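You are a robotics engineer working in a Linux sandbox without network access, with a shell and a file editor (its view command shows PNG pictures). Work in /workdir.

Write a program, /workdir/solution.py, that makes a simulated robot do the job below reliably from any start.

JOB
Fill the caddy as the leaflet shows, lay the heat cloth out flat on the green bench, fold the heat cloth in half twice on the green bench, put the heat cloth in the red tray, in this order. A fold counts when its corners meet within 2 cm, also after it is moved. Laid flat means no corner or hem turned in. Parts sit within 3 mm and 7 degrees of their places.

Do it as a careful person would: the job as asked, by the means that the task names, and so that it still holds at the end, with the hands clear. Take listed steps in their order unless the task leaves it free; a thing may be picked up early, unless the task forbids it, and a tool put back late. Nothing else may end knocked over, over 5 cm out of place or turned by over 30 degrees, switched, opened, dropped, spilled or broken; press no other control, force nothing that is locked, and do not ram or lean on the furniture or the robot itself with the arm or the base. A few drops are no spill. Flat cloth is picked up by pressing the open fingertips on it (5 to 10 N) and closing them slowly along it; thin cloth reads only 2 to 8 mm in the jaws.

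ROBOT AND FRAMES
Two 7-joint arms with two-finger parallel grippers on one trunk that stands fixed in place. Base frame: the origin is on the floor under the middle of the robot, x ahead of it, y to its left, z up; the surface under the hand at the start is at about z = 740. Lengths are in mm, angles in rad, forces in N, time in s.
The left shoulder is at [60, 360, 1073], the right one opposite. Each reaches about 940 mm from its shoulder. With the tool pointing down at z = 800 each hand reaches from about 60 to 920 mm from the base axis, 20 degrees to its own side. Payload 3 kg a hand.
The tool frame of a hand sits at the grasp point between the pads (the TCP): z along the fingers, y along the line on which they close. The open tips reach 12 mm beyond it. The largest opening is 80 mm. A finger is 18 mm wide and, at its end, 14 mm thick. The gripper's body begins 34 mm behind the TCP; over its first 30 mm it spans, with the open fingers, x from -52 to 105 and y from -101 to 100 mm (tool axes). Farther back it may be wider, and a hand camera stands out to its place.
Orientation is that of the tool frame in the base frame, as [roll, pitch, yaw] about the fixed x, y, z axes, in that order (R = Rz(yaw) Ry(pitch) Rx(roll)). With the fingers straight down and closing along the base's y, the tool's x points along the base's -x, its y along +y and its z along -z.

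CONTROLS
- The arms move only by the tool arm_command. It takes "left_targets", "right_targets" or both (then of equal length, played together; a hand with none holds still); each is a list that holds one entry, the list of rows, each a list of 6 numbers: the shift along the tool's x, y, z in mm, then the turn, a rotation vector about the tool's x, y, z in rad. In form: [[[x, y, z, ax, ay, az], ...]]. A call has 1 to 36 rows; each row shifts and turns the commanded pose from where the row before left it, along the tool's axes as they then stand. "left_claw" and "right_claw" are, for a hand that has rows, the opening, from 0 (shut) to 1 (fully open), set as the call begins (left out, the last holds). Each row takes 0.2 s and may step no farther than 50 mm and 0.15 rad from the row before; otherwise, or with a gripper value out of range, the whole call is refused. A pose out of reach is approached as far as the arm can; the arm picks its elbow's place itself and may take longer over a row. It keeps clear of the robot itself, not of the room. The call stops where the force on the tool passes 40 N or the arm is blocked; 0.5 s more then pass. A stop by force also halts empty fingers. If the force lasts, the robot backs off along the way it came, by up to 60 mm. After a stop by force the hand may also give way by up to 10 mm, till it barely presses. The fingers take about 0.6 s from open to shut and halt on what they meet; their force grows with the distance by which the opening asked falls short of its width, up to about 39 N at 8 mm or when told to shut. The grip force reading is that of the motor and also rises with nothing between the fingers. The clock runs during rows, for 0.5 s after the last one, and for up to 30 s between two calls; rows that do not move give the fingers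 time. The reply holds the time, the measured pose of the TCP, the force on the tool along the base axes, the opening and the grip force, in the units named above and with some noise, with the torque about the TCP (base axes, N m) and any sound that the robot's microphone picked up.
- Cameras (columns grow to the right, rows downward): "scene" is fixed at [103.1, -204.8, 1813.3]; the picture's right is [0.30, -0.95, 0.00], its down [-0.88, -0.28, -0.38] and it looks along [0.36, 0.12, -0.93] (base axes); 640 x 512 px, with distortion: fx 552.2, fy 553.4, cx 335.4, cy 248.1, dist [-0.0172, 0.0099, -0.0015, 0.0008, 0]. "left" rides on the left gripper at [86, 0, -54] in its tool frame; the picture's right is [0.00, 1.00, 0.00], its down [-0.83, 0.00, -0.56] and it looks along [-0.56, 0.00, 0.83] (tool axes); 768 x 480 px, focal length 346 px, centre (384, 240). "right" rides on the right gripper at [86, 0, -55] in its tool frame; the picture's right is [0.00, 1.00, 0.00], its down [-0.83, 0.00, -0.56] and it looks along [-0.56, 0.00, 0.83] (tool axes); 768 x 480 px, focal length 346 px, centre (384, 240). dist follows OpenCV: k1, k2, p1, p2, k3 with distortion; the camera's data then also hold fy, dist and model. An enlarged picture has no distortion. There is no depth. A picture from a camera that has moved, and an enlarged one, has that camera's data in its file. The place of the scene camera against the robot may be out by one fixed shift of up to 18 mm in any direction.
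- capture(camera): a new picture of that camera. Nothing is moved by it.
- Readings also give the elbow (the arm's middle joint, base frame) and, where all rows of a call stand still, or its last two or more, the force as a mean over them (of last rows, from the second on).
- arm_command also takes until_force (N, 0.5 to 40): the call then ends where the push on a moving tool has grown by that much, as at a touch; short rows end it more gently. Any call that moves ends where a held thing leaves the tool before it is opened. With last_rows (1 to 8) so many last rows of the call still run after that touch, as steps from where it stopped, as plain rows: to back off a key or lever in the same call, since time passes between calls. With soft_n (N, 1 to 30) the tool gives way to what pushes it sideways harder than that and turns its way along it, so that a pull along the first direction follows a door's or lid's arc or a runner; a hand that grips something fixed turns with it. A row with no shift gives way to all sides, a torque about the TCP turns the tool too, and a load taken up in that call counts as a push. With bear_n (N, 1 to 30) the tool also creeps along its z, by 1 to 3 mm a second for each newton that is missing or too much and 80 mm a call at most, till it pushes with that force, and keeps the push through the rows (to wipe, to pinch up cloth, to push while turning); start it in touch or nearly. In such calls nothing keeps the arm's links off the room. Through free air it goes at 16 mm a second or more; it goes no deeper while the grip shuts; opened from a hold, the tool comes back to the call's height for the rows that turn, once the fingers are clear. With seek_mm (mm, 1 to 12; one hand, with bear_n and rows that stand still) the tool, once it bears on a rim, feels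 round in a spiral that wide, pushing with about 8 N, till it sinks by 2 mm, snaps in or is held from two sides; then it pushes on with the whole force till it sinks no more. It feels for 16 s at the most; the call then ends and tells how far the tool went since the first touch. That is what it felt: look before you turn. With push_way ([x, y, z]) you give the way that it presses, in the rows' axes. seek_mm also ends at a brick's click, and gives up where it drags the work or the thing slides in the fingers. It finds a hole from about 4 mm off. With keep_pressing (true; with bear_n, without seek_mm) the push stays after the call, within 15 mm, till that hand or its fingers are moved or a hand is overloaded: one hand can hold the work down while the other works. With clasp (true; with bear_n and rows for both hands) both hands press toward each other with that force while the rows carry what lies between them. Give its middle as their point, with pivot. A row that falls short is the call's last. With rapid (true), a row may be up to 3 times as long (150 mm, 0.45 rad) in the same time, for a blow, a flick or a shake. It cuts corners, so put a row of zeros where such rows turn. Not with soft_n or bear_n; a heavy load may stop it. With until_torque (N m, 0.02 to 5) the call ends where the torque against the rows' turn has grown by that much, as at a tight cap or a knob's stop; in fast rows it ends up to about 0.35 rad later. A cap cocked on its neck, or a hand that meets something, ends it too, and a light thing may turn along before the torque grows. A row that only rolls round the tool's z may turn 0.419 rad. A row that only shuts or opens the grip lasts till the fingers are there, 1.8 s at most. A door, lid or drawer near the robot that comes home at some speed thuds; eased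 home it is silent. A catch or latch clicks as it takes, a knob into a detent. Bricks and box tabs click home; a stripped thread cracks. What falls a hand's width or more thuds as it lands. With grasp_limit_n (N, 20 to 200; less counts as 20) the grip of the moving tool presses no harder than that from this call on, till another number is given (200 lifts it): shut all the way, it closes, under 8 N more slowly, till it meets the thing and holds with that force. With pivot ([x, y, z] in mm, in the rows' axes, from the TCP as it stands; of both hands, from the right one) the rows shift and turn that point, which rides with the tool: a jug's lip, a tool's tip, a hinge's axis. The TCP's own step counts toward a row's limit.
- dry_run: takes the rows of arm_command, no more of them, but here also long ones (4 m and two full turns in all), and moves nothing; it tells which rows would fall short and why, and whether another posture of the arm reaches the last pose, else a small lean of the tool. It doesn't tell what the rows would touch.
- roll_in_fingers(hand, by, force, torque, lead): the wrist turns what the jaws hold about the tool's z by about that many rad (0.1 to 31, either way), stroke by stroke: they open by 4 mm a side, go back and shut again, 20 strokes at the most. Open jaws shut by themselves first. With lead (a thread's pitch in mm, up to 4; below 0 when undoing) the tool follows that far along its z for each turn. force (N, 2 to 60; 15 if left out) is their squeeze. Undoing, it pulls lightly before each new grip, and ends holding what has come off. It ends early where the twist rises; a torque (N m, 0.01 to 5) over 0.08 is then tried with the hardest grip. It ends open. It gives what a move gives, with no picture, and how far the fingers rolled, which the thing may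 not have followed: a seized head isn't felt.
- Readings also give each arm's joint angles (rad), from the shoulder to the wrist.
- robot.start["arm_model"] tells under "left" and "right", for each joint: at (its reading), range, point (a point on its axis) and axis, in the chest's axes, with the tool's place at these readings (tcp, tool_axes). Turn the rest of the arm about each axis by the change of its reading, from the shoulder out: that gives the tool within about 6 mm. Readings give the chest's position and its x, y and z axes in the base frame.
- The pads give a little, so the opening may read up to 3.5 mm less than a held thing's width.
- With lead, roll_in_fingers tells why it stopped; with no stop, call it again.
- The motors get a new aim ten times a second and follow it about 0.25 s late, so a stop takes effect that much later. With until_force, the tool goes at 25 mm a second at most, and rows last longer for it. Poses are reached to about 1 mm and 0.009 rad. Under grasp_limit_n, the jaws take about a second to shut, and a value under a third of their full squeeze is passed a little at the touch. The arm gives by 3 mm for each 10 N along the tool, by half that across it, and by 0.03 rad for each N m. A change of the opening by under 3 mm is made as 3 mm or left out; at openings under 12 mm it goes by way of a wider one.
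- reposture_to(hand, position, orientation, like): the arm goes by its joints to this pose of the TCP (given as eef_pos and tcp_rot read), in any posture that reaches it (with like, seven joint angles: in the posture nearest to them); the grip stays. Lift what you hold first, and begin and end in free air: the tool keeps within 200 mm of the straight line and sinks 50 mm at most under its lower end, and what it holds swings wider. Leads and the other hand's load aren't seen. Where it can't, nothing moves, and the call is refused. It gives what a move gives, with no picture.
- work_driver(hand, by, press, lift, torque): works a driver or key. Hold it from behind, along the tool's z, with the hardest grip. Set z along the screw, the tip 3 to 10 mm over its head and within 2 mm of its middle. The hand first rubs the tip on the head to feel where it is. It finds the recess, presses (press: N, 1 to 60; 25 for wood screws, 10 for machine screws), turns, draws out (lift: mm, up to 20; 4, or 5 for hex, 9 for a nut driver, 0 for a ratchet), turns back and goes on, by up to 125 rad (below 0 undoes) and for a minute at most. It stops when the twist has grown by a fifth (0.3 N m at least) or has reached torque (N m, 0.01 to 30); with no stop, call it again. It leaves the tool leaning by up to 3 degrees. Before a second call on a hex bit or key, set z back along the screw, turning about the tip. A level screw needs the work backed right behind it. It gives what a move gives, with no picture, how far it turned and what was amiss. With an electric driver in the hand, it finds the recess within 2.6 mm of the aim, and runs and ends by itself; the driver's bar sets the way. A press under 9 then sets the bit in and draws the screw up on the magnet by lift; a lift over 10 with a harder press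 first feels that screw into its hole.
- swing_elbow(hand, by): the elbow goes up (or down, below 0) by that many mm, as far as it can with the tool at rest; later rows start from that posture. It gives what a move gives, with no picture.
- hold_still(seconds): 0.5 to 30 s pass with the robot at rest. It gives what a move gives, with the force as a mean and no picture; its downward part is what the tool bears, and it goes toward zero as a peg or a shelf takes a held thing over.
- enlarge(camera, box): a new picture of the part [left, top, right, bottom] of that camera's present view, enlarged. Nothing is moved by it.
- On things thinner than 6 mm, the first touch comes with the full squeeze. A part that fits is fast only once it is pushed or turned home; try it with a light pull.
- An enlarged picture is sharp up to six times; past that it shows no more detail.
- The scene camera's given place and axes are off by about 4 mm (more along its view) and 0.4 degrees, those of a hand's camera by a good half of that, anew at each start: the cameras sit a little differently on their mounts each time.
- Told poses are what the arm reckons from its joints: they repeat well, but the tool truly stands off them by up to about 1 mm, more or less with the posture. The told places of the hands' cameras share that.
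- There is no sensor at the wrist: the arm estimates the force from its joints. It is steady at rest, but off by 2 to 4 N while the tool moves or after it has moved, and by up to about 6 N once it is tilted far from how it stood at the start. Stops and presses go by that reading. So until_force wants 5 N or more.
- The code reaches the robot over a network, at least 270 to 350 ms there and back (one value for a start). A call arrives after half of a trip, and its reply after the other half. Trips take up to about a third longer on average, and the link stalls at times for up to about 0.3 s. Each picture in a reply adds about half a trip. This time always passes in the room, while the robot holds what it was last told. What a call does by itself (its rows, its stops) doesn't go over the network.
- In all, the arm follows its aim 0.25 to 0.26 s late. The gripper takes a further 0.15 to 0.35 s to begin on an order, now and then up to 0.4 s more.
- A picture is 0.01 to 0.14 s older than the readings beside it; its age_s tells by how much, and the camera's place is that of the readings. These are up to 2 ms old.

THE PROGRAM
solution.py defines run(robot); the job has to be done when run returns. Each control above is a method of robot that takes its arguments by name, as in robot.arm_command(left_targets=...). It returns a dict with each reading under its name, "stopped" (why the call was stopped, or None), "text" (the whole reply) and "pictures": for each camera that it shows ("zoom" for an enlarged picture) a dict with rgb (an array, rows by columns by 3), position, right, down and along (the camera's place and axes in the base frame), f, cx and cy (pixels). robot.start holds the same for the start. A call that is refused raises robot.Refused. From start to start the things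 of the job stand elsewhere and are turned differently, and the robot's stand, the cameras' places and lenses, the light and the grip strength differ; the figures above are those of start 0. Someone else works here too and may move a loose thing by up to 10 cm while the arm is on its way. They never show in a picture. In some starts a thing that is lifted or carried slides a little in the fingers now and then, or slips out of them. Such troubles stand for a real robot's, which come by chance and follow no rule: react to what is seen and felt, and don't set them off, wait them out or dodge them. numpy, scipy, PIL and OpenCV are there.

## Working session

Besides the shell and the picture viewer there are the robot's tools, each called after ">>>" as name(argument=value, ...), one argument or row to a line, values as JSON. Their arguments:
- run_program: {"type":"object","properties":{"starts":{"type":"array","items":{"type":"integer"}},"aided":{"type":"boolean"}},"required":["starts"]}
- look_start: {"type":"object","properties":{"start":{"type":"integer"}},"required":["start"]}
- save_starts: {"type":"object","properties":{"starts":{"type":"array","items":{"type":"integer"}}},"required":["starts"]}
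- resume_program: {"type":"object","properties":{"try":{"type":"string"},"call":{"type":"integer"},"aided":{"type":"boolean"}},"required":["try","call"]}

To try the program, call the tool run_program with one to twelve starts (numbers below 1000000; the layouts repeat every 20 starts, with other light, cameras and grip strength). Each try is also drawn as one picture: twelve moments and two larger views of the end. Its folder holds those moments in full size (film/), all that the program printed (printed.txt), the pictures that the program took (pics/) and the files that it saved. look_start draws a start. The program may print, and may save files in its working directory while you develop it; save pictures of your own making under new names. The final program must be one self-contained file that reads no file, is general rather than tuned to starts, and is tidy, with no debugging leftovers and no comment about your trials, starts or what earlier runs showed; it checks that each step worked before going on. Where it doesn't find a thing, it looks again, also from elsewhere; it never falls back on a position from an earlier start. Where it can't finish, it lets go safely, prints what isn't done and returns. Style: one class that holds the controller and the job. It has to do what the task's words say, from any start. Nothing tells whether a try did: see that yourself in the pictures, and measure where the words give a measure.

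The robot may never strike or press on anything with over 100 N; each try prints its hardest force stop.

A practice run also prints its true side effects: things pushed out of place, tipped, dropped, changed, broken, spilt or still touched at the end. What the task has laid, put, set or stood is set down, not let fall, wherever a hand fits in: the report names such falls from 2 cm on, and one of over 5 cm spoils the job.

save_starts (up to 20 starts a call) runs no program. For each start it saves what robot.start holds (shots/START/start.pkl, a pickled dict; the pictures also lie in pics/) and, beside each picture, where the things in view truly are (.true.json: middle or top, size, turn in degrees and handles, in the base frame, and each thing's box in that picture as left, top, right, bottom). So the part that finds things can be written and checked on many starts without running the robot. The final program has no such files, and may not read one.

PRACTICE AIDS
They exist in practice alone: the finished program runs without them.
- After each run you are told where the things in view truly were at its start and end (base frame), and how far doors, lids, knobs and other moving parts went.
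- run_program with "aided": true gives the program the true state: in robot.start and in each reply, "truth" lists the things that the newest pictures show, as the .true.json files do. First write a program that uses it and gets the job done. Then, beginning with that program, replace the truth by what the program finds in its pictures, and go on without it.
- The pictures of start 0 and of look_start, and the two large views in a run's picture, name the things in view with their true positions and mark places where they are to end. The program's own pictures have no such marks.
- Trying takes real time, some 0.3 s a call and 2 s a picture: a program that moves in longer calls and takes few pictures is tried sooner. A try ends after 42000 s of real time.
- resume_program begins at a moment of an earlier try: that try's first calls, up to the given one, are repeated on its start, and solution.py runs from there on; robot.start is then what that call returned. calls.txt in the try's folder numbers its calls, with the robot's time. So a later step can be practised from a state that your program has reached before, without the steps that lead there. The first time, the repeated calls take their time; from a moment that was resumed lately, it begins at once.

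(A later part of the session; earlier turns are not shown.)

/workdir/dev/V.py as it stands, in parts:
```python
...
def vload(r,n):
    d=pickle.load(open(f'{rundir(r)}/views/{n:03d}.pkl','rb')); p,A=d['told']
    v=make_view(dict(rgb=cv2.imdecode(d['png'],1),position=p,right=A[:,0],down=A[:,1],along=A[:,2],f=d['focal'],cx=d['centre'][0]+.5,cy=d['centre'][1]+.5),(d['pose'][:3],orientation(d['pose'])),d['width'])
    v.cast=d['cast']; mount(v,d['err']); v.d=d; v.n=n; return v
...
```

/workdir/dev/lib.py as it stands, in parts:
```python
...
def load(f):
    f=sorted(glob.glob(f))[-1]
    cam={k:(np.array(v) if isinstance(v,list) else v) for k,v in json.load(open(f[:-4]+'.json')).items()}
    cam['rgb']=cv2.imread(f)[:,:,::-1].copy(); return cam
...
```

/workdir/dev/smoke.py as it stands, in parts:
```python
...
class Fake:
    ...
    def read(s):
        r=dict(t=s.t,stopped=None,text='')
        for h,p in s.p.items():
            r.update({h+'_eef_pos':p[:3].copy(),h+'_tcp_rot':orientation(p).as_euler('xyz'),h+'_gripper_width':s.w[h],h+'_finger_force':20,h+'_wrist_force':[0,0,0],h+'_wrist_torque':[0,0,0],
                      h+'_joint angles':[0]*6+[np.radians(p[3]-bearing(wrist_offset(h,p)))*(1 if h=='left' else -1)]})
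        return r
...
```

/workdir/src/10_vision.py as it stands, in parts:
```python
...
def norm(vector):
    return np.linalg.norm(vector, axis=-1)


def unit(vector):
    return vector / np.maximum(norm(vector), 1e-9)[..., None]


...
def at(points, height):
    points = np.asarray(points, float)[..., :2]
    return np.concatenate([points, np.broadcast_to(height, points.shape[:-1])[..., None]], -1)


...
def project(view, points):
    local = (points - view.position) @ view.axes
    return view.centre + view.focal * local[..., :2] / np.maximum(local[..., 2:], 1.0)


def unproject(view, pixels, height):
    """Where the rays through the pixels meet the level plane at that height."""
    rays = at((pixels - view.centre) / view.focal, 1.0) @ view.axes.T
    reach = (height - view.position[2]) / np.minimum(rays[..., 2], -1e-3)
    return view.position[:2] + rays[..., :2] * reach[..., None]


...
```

```bash
cd /workdir && cat dev/lib.py | head -60 && cat dev/V.py && cat src/50_caddy.py
```

```text
import time, numpy as np, cv2
from scipy.spatial.transform import Rotation as Rot
np.set_printoptions(precision=1, suppress=True, linewidth=200)
DOWN=Rot.from_euler('xyz',[np.pi,0,np.pi])
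def ori(yaw=0.,pitch=0.,roll=0.):
    """yaw about base z (deg); pitch about tool y (+34 makes camera look straight down)"""
    return Rot.from_euler('z',yaw,degrees=True)*DOWN*Rot.from_euler('y',pitch,degrees=True)*Rot.from_euler('x',roll,degrees=True)
class C:
    def __init__(s,robot):
        s.robot=robot; s.r=robot.start; s.cmd={}
        if 'left_eef_pos' not in s.r: s.r=robot.hold_still(seconds=0.5)
        s.sync()
    def pose(s,h): return np.array(s.r[h+'_eef_pos']), Rot.from_euler('xyz',s.r[h+'_tcp_rot'])
    def sync(s,hs=('left','right')):
        for h in hs: s.cmd[h]=s.pose(h)
    def play(s,paths,claw=None,**k):
        """paths: hand -> list of (p,R)"""
        n=len(next(iter(paths.values())))
        for a in range(0,n,36):
            args={}
            for h,P in paths.items():
                p,R=s.cmd[h]; rows=[]
                for q,Q in P[a:a+36]:
                    rows.append([float(x) for x in np.r_[R.inv().apply(q-p),(R.inv()*Q).as_rotvec()]]); p,R=q,Q
                args[h+'_targets']=[rows]; s.cmd[h]=(p,R)
                if claw and h in claw and a==0: args[h+'_claw']=float(np.clip(claw[h]/80,0,1))
            s.r=s.robot.arm_command(**args,**k)
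            extra=[l for l in s.r['text'].split('\n') if not l.startswith(('t:','left_','right_','stops so far','chest','left joints','right joints'))]
            if extra and 'as much as was asked' not in extra[0]: print('   >>',extra)
            if s.r['stopped'] or 'bear_n' in k or any(np.linalg.norm(s.pose(h)[0]-s.cmd[h][0])>8 for h in paths):
                if not s.r['stopped'] and 'bear_n' not in k: print('   short',[(s.pose(h)[0],s.cmd[h][0]) for h in paths])
                s.sync(paths); return False
        return True
    def go(s,step=45,ang=0.14,claw=None,n=None,opts={},**goals):
        """goals: hand=(p,R) or list of them"""
        G={h:([g] if isinstance(g,tuple) else g) for h,g in goals.items()}
        paths={h:[] for h in G}; cur={h:s.cmd[h] for h in G}
        for i in range(max(len(g) for g in G.values())):
            seg={}
            for h in G:
                q,Q=G[h][min(i,len(G[h])-1)]
                q=cur[h][0] if q is None else np.array(q,float); Q=cur[h][1] if Q is None else Q
                seg[h]=(cur[h][0],cur[h][1],q-cur[h][0],(cur[h][1].inv()*Q).as_rotvec()); cur[h]=(q,Q)
            m=n or int(max(1,*[np.ceil(max(np.linalg.norm(d)/step,np.linalg.norm(v)/ang)-1e-6) for _,_,d,v in seg.values()]))
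            for h,(p,R,d,v) in seg.items():
                paths[h]+=[(p+d*j/m,R*Rot.from_rotvec(v*j/m)) for j in range(1,m+1)]
        return s.play(paths,claw,**opts)
    def grip(s,n=4,opts={},**w):
        return s.play({h:[s.cmd[h]]*n for h in w},w,**opts)
    def st(s,tag=''):
        print(f"{tag} t={s.r['t']}",*[f"{h[0]}:{np.array(s.r[h+'_eef_pos'])} F{np.array(s.r[h+'_wrist_force'])} w{s.r[h+'_gripper_width']} g{s.r[h+'_finger_force']}" for h in('left','right')])
    def cap(s,c,box=None):
        q=s.robot.capture(camera=c) if box is None else s.robot.enlarge(camera=c,box=[int(b) for b in box])
        s.truth=q.get('truth'); return q['pictures'][c if box is None else 'zoom']
    def cloth(s):
        for t in s.truth or []:
            if t['name']=='heat cloth':
                print('   cloth',{k:v for k,v in t.items() if k not in('name','corners')}); return t
    def zoomat(s,P,half=250,c='scene'):
        cam=s.scene if hasattr(s,'scene') else None
import sys,glob,pickle,time,os
sys.path.insert(0,'/workdir/dev')
for _f in sorted(glob.glob('/workdir/src/[123]*.py')): exec(open(_f).read())
np.set_printoptions(precision=2,suppress=True,linewidth=200)
def rundir(r): return sorted(glob.glob(f'/workdir/runs/{r}'))[-1] if glob.glob(f'/workdir/runs/{r}') else sorted(glob.glob(f'/workdir/runs/{r}*'))[-1]
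def vload(r,n):
    d=pickle.load(open(f'{rundir(r)}/views/{n:03d}.pkl','rb')); p,A=d['told']
    v=make_view(dict(rgb=cv2.imdecode(d['png'],1),position=p,right=A[:,0],down=A[:,1],along=A[:,2],f=d['focal'],cx=d['centre'][0]+.5,cy=d['centre'][1]+.5),(d['pose'][:3],orientation(d['pose'])),d['width'])
    v.cast=d['cast']; mount(v,d['err']); v.d=d; v.n=n; return v
def nviews(r): return len(glob.glob(f'{rundir(r)}/views/*.pkl'))
def sheet(ims,cols,W,name='/workdir/v/m.png'):
    ims=[cv2.resize(np.clip(i,0,255).astype(np.uint8),(W,int(i.shape[0]*W/i.shape[1])),interpolation=cv2.INTER_AREA) for i in ims]; H=max(i.shape[0] for i in ims)
    M=np.zeros((H*((len(ims)+cols-1)//cols),W*cols,3),np.uint8)
    for k,i in enumerate(ims): M[k//cols*H:k//cols*H+i.shape[0],k%cols*W:(k%cols+1)*W]=i if i.ndim==3 else i[...,None]
    cv2.imwrite(name,M[:,:,::-1])
def dots(im,px,col=(255,255,0),r=1):
    for p in np.reshape(px,(-1,2)): cv2.circle(im,(int(round(p[0])),int(round(p[1]))),r,col,-1)
    return im
def caption(im,t,s=0.9):
    im=np.ascontiguousarray(np.clip(im,0,255).astype(np.uint8)); cv2.putText(im,str(t),(5,int(28*s)),0,s,(255,255,0),2); return im
if __name__=='__main__':
    r=sys.argv[1]; ns=eval(f'list(range(1,{nviews(r)}+1))[{sys.argv[2]}]') if ':' in sys.argv[2] else [int(a) for a in sys.argv[2:]]
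    V=[vload(r,n) for n in ns]; sheet([caption(v.rgb,f"{v.n} t{v.d['t']:.0f}") for v in V],int(os.environ.get('C',3)),int(os.environ.get('W',480)))

    # ------------------------------------------------------------ filling the caddy

    def survey(self, shift=0.0):
        """Views of the whole work area, with the bench, the leaflet, the tray and the caddy found in them."""
        views = [self.look_from((x - shift / 2, y + shift), 1230, pitch) for x, y, pitch in (
            (450, -20, 34), (450, 250, 34), (450, 520, 34), (570, 540, 15), (570, 300, 15), (570, 60, 15))]
        self.cameras['left'].cast = colour_cast(views)
        for view in views:
            view.cast = self.cameras['left'].cast
        self.bench = find_bench(views)
        self.leaflet = find_leaflet(views, self.bench)
        self.tray = find_tray(views, self.bench)
        self.caddy, _ = find_caddy(views, self.bench, (220, -250), (900, 720))
        cells = grid((200, -300), (900, 700), 10).reshape(-1, 2)
        self.covered = cells[blend(views, 'bench', at(cells, BENCH))[0] < 0.3]
        return views

    def calibrate_camera(self):
        """Use the caddy as a target, to learn how the left camera truly sits on its mount."""
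        views = []
        for yaw, side, height in ((0, -90, 1040), (0, 50, 930), (-90, 0, 930), (-180, 0, 930)):
            self.reach('left', tool_pose(placed((-25, side), (*self.caddy[:2], yaw)), height, yaw), 930, opening=80)
            views.append(self.look('left', at(self.caddy, CADDY_TOP), 90))
        fit = calibrate(views, self.caddy)
        if fit is None:
            return None
        self.cameras['left'].error, self.caddy = fit
        return dot_colours(views, self.caddy)

    def room_at(self, cells):
        """How far places are from the caddy, the leaflet and the tray."""
        return np.min([gap(box(self.caddy, np.negative(CADDY_HALF), CADDY_HALF), cells),
                       gap(box(self.leaflet, (0, -210), (193, 210)), cells),
                       gap(box(self.tray, (-115, -115), (115, 115)), cells)], 0)

    def find_loose(self, views, names):
        """Find the named parts where they stand on the bench."""
        cells = grid((200, -400), (900, 720), 2.5).reshape(-1, 2)
        cells = cells[(gap(self.bench, cells) < 0) & (self.room_at(cells) > 8)]
        for view in views:
            mount(view, self.cameras['left'].error)
        self.loose = [Record(name=name, pose=pose, sure=score > 0.5) for name in dict.fromkeys(names)
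                      for pose, score in find_parts(views, name, cells, names.count(name)) if score > 0.28]

    def hole_pose(self, hole):
        return np.append(placed(hole, self.caddy), self.caddy[2])

    def fill_caddy(self):
        """Tubes by the dots at their holes, then the candles, the block and the glue."""
        for shift in (0, 50, -50):
            views = self.survey(shift)
            colours = self.calibrate_camera()
            if colours:
                break
        else:
            raise Unfinished('the caddy was not found')
        places = dict(zip(colours, TUBE_HOLES))
        waiting = [Record(name=name, hole=hole, step=step, failures=0) for name, hole, step in zip(
            TUBE_COLOURS + ('candle', 'candle', 'block', 'glue'),
            [places[colour] for colour in TUBE_COLOURS] + CANDLE_HOLES + [BLOCK_HOLE, GLUE_HOLE],
            (1, 1, 1, 1, 2, 2, 3, 4))]
        self.find_loose(views, [slot.name for slot in waiting])
        while waiting:
            slot = min(waiting, key=lambda slot: (slot.step, slot.failures // 3))
            if self.seat_part(slot):
                waiting.remove(slot)
                self.seated.append(slot)
                waiting = waiting or self.empty_slots()
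                if len(self.loose) >= len(waiting):
                    continue
            slot.failures += 1
            if slot.failures > 8:
                raise Unfinished(f'the {slot.name} part could not be put in the caddy')
            views = self.survey(40 * (slot.failures % 3 - 1))
            self.find_loose(views, [slot.name for slot in waiting])
            if slot in waiting and not any(part.sure for part in self.loose if part.name == slot.name):
                self.right_part(views, slot.name)

    def empty_slots(self):
        """Look down on the caddy, and give back the slots in which no part shows."""
        self.loose, empty = [], self.seated
        for shift in ((0, 0), (-50, 40), (-50, -40)):
            views = [self.look_from(self.caddy[:2] + shift, 1200, target=at(self.caddy, CADDY_TOP + 50), half=110)]
            empty = [slot for slot in empty if top_shows(views, slot.name, self.hole_pose(slot.hole), HOLE_FLOOR) < 0.3]
            if not empty:
                break
        self.seated = [slot for slot in self.seated if slot not in empty]
        return empty

    def seat_part(self, slot):
        """Take a part to its hole, by way of a free spot on the bench if one grip will not do."""
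        parts = [part for part in self.loose if part.name == slot.name]
        if not parts:
            return False
        part = max(parts, key=lambda part: (
            part.sure, clearance(tool_pose(part.pose, 810), 30, self.obstacles(part))[0]))
        plan = self.plan_transfer(part, self.hole_pose(slot.hole), HOLE_FLOOR)
        if plan is None and self.move_aside(part):
            plan = self.plan_transfer(part, self.hole_pose(slot.hole), HOLE_FLOOR)
        if not (plan and self.pick_part(part, plan)):
            return False
        if self.insert_part(part, plan, slot.hole):
            return True
        if self.holds(part):
            self.set_down(part, plan.place[4])
        return False

    def free_spot(self):
        """A pose on the bench, in easy reach and clear of everything, turned as the caddy is."""
        cells = grid((250, -200), (750, 700), 20).reshape(-1, 2)
        cells = cells[np.abs(norm(cells - SHOULDERS['left'][:2]) - 480) < 100]
        room = np.minimum(KDTree(np.vstack([self.obstacles()[:, :2], self.covered])).query(cells)[0],
                          -gap(self.bench, cells))
        return np.append(cells[(np.minimum(room, 140) - 0.05 * norm(cells - self.caddy[:2])).argmax()], self.caddy[2])

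    def plan_transfer(self, part, goal, floor):
        """The best way to take a part to a goal that the arm can follow, or None."""
        for plan in plan_transfers(part.name, part.pose, goal, floor, self.obstacles(part)):
            path = np.vstack([self.way('left', self.pose('left'), plan.pick, 930),
                              self.way('left', plan.pick, plan.place, plan.carry)])
            if self.can_follow({'left': path}):
                return plan
        return None

    def move_aside(self, part):
        """Stand a part on a free spot."""
        plan = self.plan_transfer(part, self.free_spot(), BENCH)
        return bool(plan) and self.pick_part(part, plan) and self.set_down(part, plan.place[4])

    def pick_part(self, part, plan):
        """Look closely at a standing part and grip it."""
        kind = PARTS[part.name]
        above = raised(plan.pick, max(895, BENCH + kind.height + 65))
        for stand in (above, within_reach('left', above[None] + (0, 0, 30, np.sign(-40 - above[3]) * 50, 0, 0))[0]):
            self.reach('left', stand, 930, 2 * kind.radius + 14)
            pose, sure = fit_part(self.look('left', at(part.pose, BENCH + kind.height / 2), 70), part.name, part.pose)
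            self.note('fit', part.name, pose, sure)
            if sure > 0.52:
                yaw = plan.pick[3] + (wrap(pose[2] - plan.pick[3], 90) if kind.square else 0)
                grip = tool_pose(pose[:2] + heading(yaw) * plan.shift, plan.pick[2], yaw, plan.pick[4])
                return self.move({'left': raised(grip, above[2] - 10)}) and self.take(part, grip, at(pose, BENCH))
        return False

    def take(self, part, grip, foot):
        """Come down on a part and grip it. Notes where its foot then is in the tool's frame."""
        opening = self.width('left')
        if not self.move({'left': grip}, step=22, rest=1):
            return False
        self.grip(['left'], 0)
        if not self.holds(part):
            self.grip(['left'], opening)
            return False
        tcp, turn = self.tool('left')
        part.foot = turn.inv().apply(foot - tcp) * (1, 0, 1)
        self.loose = [other for other in self.loose if other is not part]
        return True

    def holds(self, part):
        return abs(self.width('left') - 2 * PARTS[part.name].radius + 1) < 3

    def foot(self, part):
        """Where the foot of the held part is."""
        tcp, turn = self.tool('left')
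        return tcp + turn.apply(part.foot)

    def carry(self, part, place, height, pose):
        """Bring the held part over a place. False if it is no longer in the fingers."""
        goal = pose_with(part.foot, at(place, height), pose)
        self.travel('left', goal, goal[2] - height + CARRY)
        return self.holds(part)

    def lower(self, part, place, height, pose):
        """Lower the foot of the held part toward a place and height, till it touches."""
        self.move({'left': pose_with(part.foot, at(place, height), pose)}, step=5, until_force=6)
        self.note('depth', self.foot(part)[2], self.force('left'), self.width('left'))

    def let_go(self):
        self.grip(['left'], self.width('left') + 5)
        self.move({'left': raised(self.pose('left'), 930)}, step=22)

    def set_down(self, part, pitch, upright=True):
        """Put the held part on a free spot of the bench, with the hand at a pitch."""
        spot, now = self.free_spot(), self.pose('left')
        height = pose_with(part.foot, at(spot, BENCH), tool_pose(spot, 0, 0, pitch))[2]
        poses, room, cost = grip_options(part.name, spot, height, pitch, 0, 40, self.obstacles())
        cost = cost - np.minimum(room, 30) + 0.01 * np.abs(poses[:, 3] - (now[3] if upright else -40))
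        for pose in poses[np.argsort(cost)[:np.sum(room > 8)]][::1 if PARTS[part.name].square else 4]:
            if self.can_follow({'left': self.way('left', now, pose, height - BENCH + CARRY)}):
                break
        else:
            raise Unfinished(f'there is no place to set the {part.name} part down')
        if not self.carry(part, spot, BENCH + 30, pose):
            return False
        self.lower(part, spot, BENCH - 10, pose)
        part.pose, part.sure = np.append(self.foot(part)[:2], spot[2]), True
        self.let_go()
        if upright:
            self.loose.append(part)
        return True

    def right_part(self, views, name):
        """Look for a part that lies on the bench, and stand it up."""
        doubtful = [part for part in self.loose if part.name == name]
        self.loose = [part for part in self.loose if part.name != name]
        cells = grid((200, -250), (900, 720), 3)
        allowed = (gap(self.bench, cells) < 10) & (self.room_at(cells) > 3) & ~heap(views, cells)
        for part in self.loose:
            allowed &= (norm(cells - part.pose[:2]) > 25) | (not part.sure)
        for _ in range(3):
            part = Record(name=name, pose=find_lying(views, name, cells, allowed)[0])
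            allowed &= norm(cells - part.pose[:2]) > 45
            for _ in range(3):
                part.pose = self.inspect_lying(name, part.pose)
                if part.pose is None:
                    break
                if self.handle_lying(part):
                    return
        self.loose += doubtful

    def inspect_lying(self, name, rough):
        """The pose of a lying part from close above, or None if it is not there."""
        yaw = bearing(rough[:2] - SHOULDERS['left'][:2])
        view = self.look_from(rough, 1100, yaw=yaw, target=at(rough, BENCH), half=110)
        cells = grid(rough[:2] - 100, rough[:2] + 100, 1.5)
        pose, score = find_lying([view], name, cells, (self.room_at(cells) > 3) & ~heap([view], cells))
        self.note('lying', name, pose, score)
        return top_forward(view, name, pose) if score > 0.45 else None

    def handle_lying(self, part):
        """Stand a lying part up (then True), or else make room around it."""
        for plan in plan_rightings(part.name, part.pose, self.obstacles()):
            if self.can_follow({'left': self.way('left', self.pose('left'), plan.pick, 960)}):
                self.note('righting', plan)
                self.reach('left', raised(plan.pick, 900), 960, 2 * PARTS[part.name].radius + 16)
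                return (self.take(part, plan.pick, plan.foot) and self.set_down(part, plan.pitch, plan.upright)
                        and plan.upright)
        near = [other for other in self.loose if norm(other.pose[:2] - part.pose[:2]) < 150]
        if near:
            self.move_aside(min(near, key=lambda other: norm(other.pose[:2] - part.pose[:2])))
        return False

    def refit_caddy(self, part):
        """Measure the caddy again, with a part in the hand. False if it was not where it had been."""
        def view_of(half):
            view = self.look('left', at(self.caddy, CADDY_TOP), half)
            hide(view, self.foot(part) + list(product((-17, 17), (-17, 17), (-15, PARTS[part.name].height))))
            return view

        view = view_of(100)
        for slot in self.seated:
            hide(view, part_points(slot.name, self.hole_pose(slot.hole), HOLE_FLOOR))
        pose, share = fit_outline([view], caddy_outline, self.caddy, (6, 4, 2, 1.2), True)
        self.note('caddy', pose - self.caddy, share)
        if share > 0.55:
            self.caddy = pose
            return True
        self.move({'left': within_reach('left', raised([self.pose('left')], 1120))}, rest=1)
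        self.caddy, _ = find_caddy([view_of(500)], self.bench, self.caddy[:2] - 240, self.caddy[:2] + 240)
        return False

    def insert_part(self, part, plan, hole):
        """Carry the held part over its hole, aim, and lower it till it stands in it."""
        planned = self.caddy[2]
        for _ in range(3):
            back = heading(plan.place[3]) * min(plan.place[4], 0) * 4  # keeps the caddy in view
            if not self.carry(part, self.hole_pose(hole)[:2] + back, CARRY, plan.place):
                return False
            if self.refit_caddy(part):
                break
        else:
            return False
        pose = plan.place + (0, 0, 0, wrap(self.caddy[2] - planned), 0, 0)
        place = self.hole_pose(hole)
        if not (self.move({'left': [pose_with(part.foot, at(place, height), pose)
                                    for height in (CARRY, CADDY_TOP + 30)]}, step=22)
                and self.move({'left': pose_with(part.foot, at(place, CADDY_TOP + 18), pose)}, step=6, rest=1)):
            return False
        for seek in (3, 6, 0):
            self.lower(part, place, HOLE_FLOOR + (plan.drop or -5), pose)
            held = self.holds(part)
            if not held or self.foot(part)[2] < CADDY_TOP - 6:
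                self.let_go()
                return held or self.is_seated(part.name, hole)
            if seek:
                down = orientation(pose).inv().apply(-UP).tolist()
                self.grip(['left'], 0, rows=3, bear_n=8, seek_mm=seek, push_way=down)
                place = self.foot(part)
        return False

    def is_seated(self, name, hole):
        """Whether the hand's camera, from where it is, shows the part standing on the hole's floor."""
        pose = self.hole_pose(hole)
        view = self.look('left', at(pose, HOLE_FLOOR + PARTS[name].height / 2), 80)
        fit, sure = fit_part(view, name, pose, HOLE_FLOOR)
        self.note('seated', name, fit - pose, sure)
        return sure > 0.45 and norm(fit[:2] - pose[:2]) < 3
```

```bash
cd /workdir && cat > /tmp/tri.py <<'EOF'
exec(open('/workdir/dev/V.py').read().split("if __name__")[0])
V=[vload('044_start0',n) for n in (1,2,3)]
px=np.array([(296,229),(874-600,283),(1499-1200,250)])*768/600
A=0;b=0
for v,p in zip(V,px):
    r=unit(at((p-v.centre)/v.focal,1.0)@v.axes.T); M=np.eye(3)-np.outer(r,r); A=A+M; b=b+M@v.position
    print(v.d['pose'],v.position)
P=np.linalg.solve(A,b); print(P,[project(v,P)-p for v,p in zip(V,px)])
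v=V[0]; print('dist',norm(P-v.position), 'ball r', 14*768/600/v.focal*((P-v.position)@v.axes[:,2]), 'rail r', 8*768/600/v.focal*((P-v.position)@v.axes[:,2]))
print('edge',unproject(v,np.array([(191,74),(517,74)])*768/600,740.))
print('tray', unproject(v,np.array([(224,47),(363,47)])*768/600,770.))
EOF
python /tmp/tri.py; ls shots | head -30; python - <<'EOF'
import json
d=json.load(open('/workdir/shots/0/pics/000_scene.true.json')) if __import__('os').path.exists('/workdir/shots/0/pics/000_scene.true.json') else None
for t in (d if isinstance(d,list) else d.get('things',d)): print(t)
EOF
```

```text
[ 449.7  -299.4  1099.8   -90.1   -45.21    0.21] [ 448.1 -199.9 1077.2]
[ 330.3  -329.6  1119.9   -69.99  -29.62   -0.26] [ 294.8 -233.7 1124.7]
[ 619.9  -300.3  1101.4  -110.1   -39.82    0.44] [ 652.8 -205.3 1088.6]
[ 440.38 -791.6  1058.26] [array([-0.45, -0.17]), array([ 0.26, -0.5 ]), array([0.26, 0.57])]
dist 592.0543030572629 ball r 30.29225356265379 rail r 17.30985917865931
edge [[ 223.33 -711.87]
 [ 908.32 -715.46]]
tray [[ 326.25 -592.57]
 [ 553.94 -593.52]]
0
1
10
11
12
13
14
15
16
17
18
19
2
3
4
5
6
7
8
9
{'name': 'wooden caddy', 'centre': [434.0, 250.0, 757.0], 'size': [170.0, 110.0, 34.0], 'yaw': 25.0, 'tilt': 0, 'foot_top_z': [740.0, 774.0], 'box': [141, 194, 200, 281]}
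{'name': 'green stringer tube', 'centre': [587.0, 342.0, 797.0], 'size': [22.0, 22.0, 114.0], 'yaw': -82.0, 'tilt': 0, 'foot_top_z': [740.0, 854.0], 'box': [141, 137, 167, 172]}
{'name': 'red stringer tube', 'centre': [608.0, 216.0, 797.0], 'size': [22.0, 22.0, 114.0], 'yaw': -75.0, 'tilt': 0, 'foot_top_z': [740.0, 854.0], 'box': [202, 143, 222, 179]}
{'name': 'blue stringer tube', 'centre': [428.0, 53.0, 797.0], 'size': [22.0, 22.0, 114.0], 'yaw': -102.0, 'tilt': 0, 'foot_top_z': [740.0, 854.0], 'box': [245, 243, 264, 274]}
{'name': 'black stringer tube', 'centre': [591.0, 126.0, 797.0], 'size': [22.0, 22.0, 114.0], 'yaw': -124.0, 'tilt': 0, 'foot_top_z': [740.0, 854.0], 'box': [240, 162, 258, 197]}
{'name': 'short candle', 'centre': [283.0, 350.0, 779.0], 'size': [18.0, 17.0, 78.0], 'yaw': -97.0, 'tilt': 0, 'foot_top_z': [740.0, 818.0], 'box': [78, 275, 102, 295]}
{'name': 'short candle', 'centre': [257.0, 141.0, 779.0], 'size': [18.0, 17.0, 78.0], 'yaw': -62.0, 'tilt': 0, 'foot_top_z': [740.0, 818.0], 'box': [172, 319, 191, 338]}
{'name': 'candle block', 'centre': [532.0, 37.0, 765.0], 'size': [26.0, 26.0, 50.0], 'yaw': -132.0, 'tilt': 0, 'foot_top_z': [740.0, 790.0], 'box': [272, 211, 290, 235]}
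{'name': 'glue bottle', 'centre': [347.0, -111.0, 784.0], 'size': [28.0, 27.0, 88.0], 'yaw': 85.0, 'tilt': 0, 'foot_top_z': [740.0, 828.0], 'box': [313, 315, 329, 336]}
{'name': 'heat cloth', 'centre': [491.0, -115.0, 759.0], 'corners': [[492.0, -268.0, 753.0], [583.0, -226.0, 749.0], [626.0, -43.0, 741.0], [406.0, -26.0, 744.0]], 'top_z': 806.0, 'own_corners': [[451.0, -11.0, 741.0], [424.0, -156.0, 753.0], [492.0, -268.0, 753.0], [606.0, -71.0, 741.0]], 'lies_open': 0.37, 'box': [285, 198, 403, 311]}
{'name': 'green bench', 'top': [570.0, -107.0, 740.0], 'size': [1215.0, 690.0], 'yaw': 90.0}
{'name': 'kit tray', 'top': [440.0, -485.0, 744.0], 'size': [224.0, 224.0], 'yaw': -90.0}
{'name': 'red tray', 'centre': [440.0, -485.0, 755.0], 'size': [230.0, 230.0, 30.0], 'yaw': -90.0, 'tilt': 0, 'foot_top_z': [740.0, 770.0], 'box': [447, 288, 587, 382]}
{'name': 'leaflet', 'centre': [771.0, 85.0, 873.0], 'size': [420.0, 193.0, 265.0], 'yaw': -80.0, 'tilt': 0, 'foot_top_z': [740.0, 1005.0], 'box': [186, 16, 404, 178]}
```

```bash
cd /workdir; ls runs | sed 's/_start.*//' | uniq -c | tr '\n' ' '; df -h /workdir | tail -1; nproc; free -g
```

```text
      1 002       1 003       1 004       1 005       1 006       1 007       1 008       1 009       1 010       1 011       1 012       1 013       1 014       1 015       1 016       1 017       1 018       1 019       1 020       1 021       1 022       1 023       1 024       1 025       1 026       4 027       9 028       2 029       2 030      12 031       4 032      12 033       3 034       1 035      12 036       1 037       1 038       1 039       1 040       1 041       1 042      12 043       1 044 /dev/vda        252G  5.5G   76G   7% /
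2
               total        used        free      shared  buff/cache   available
Mem:               3           0           3           0           0           3
Swap:              0           0           0
```

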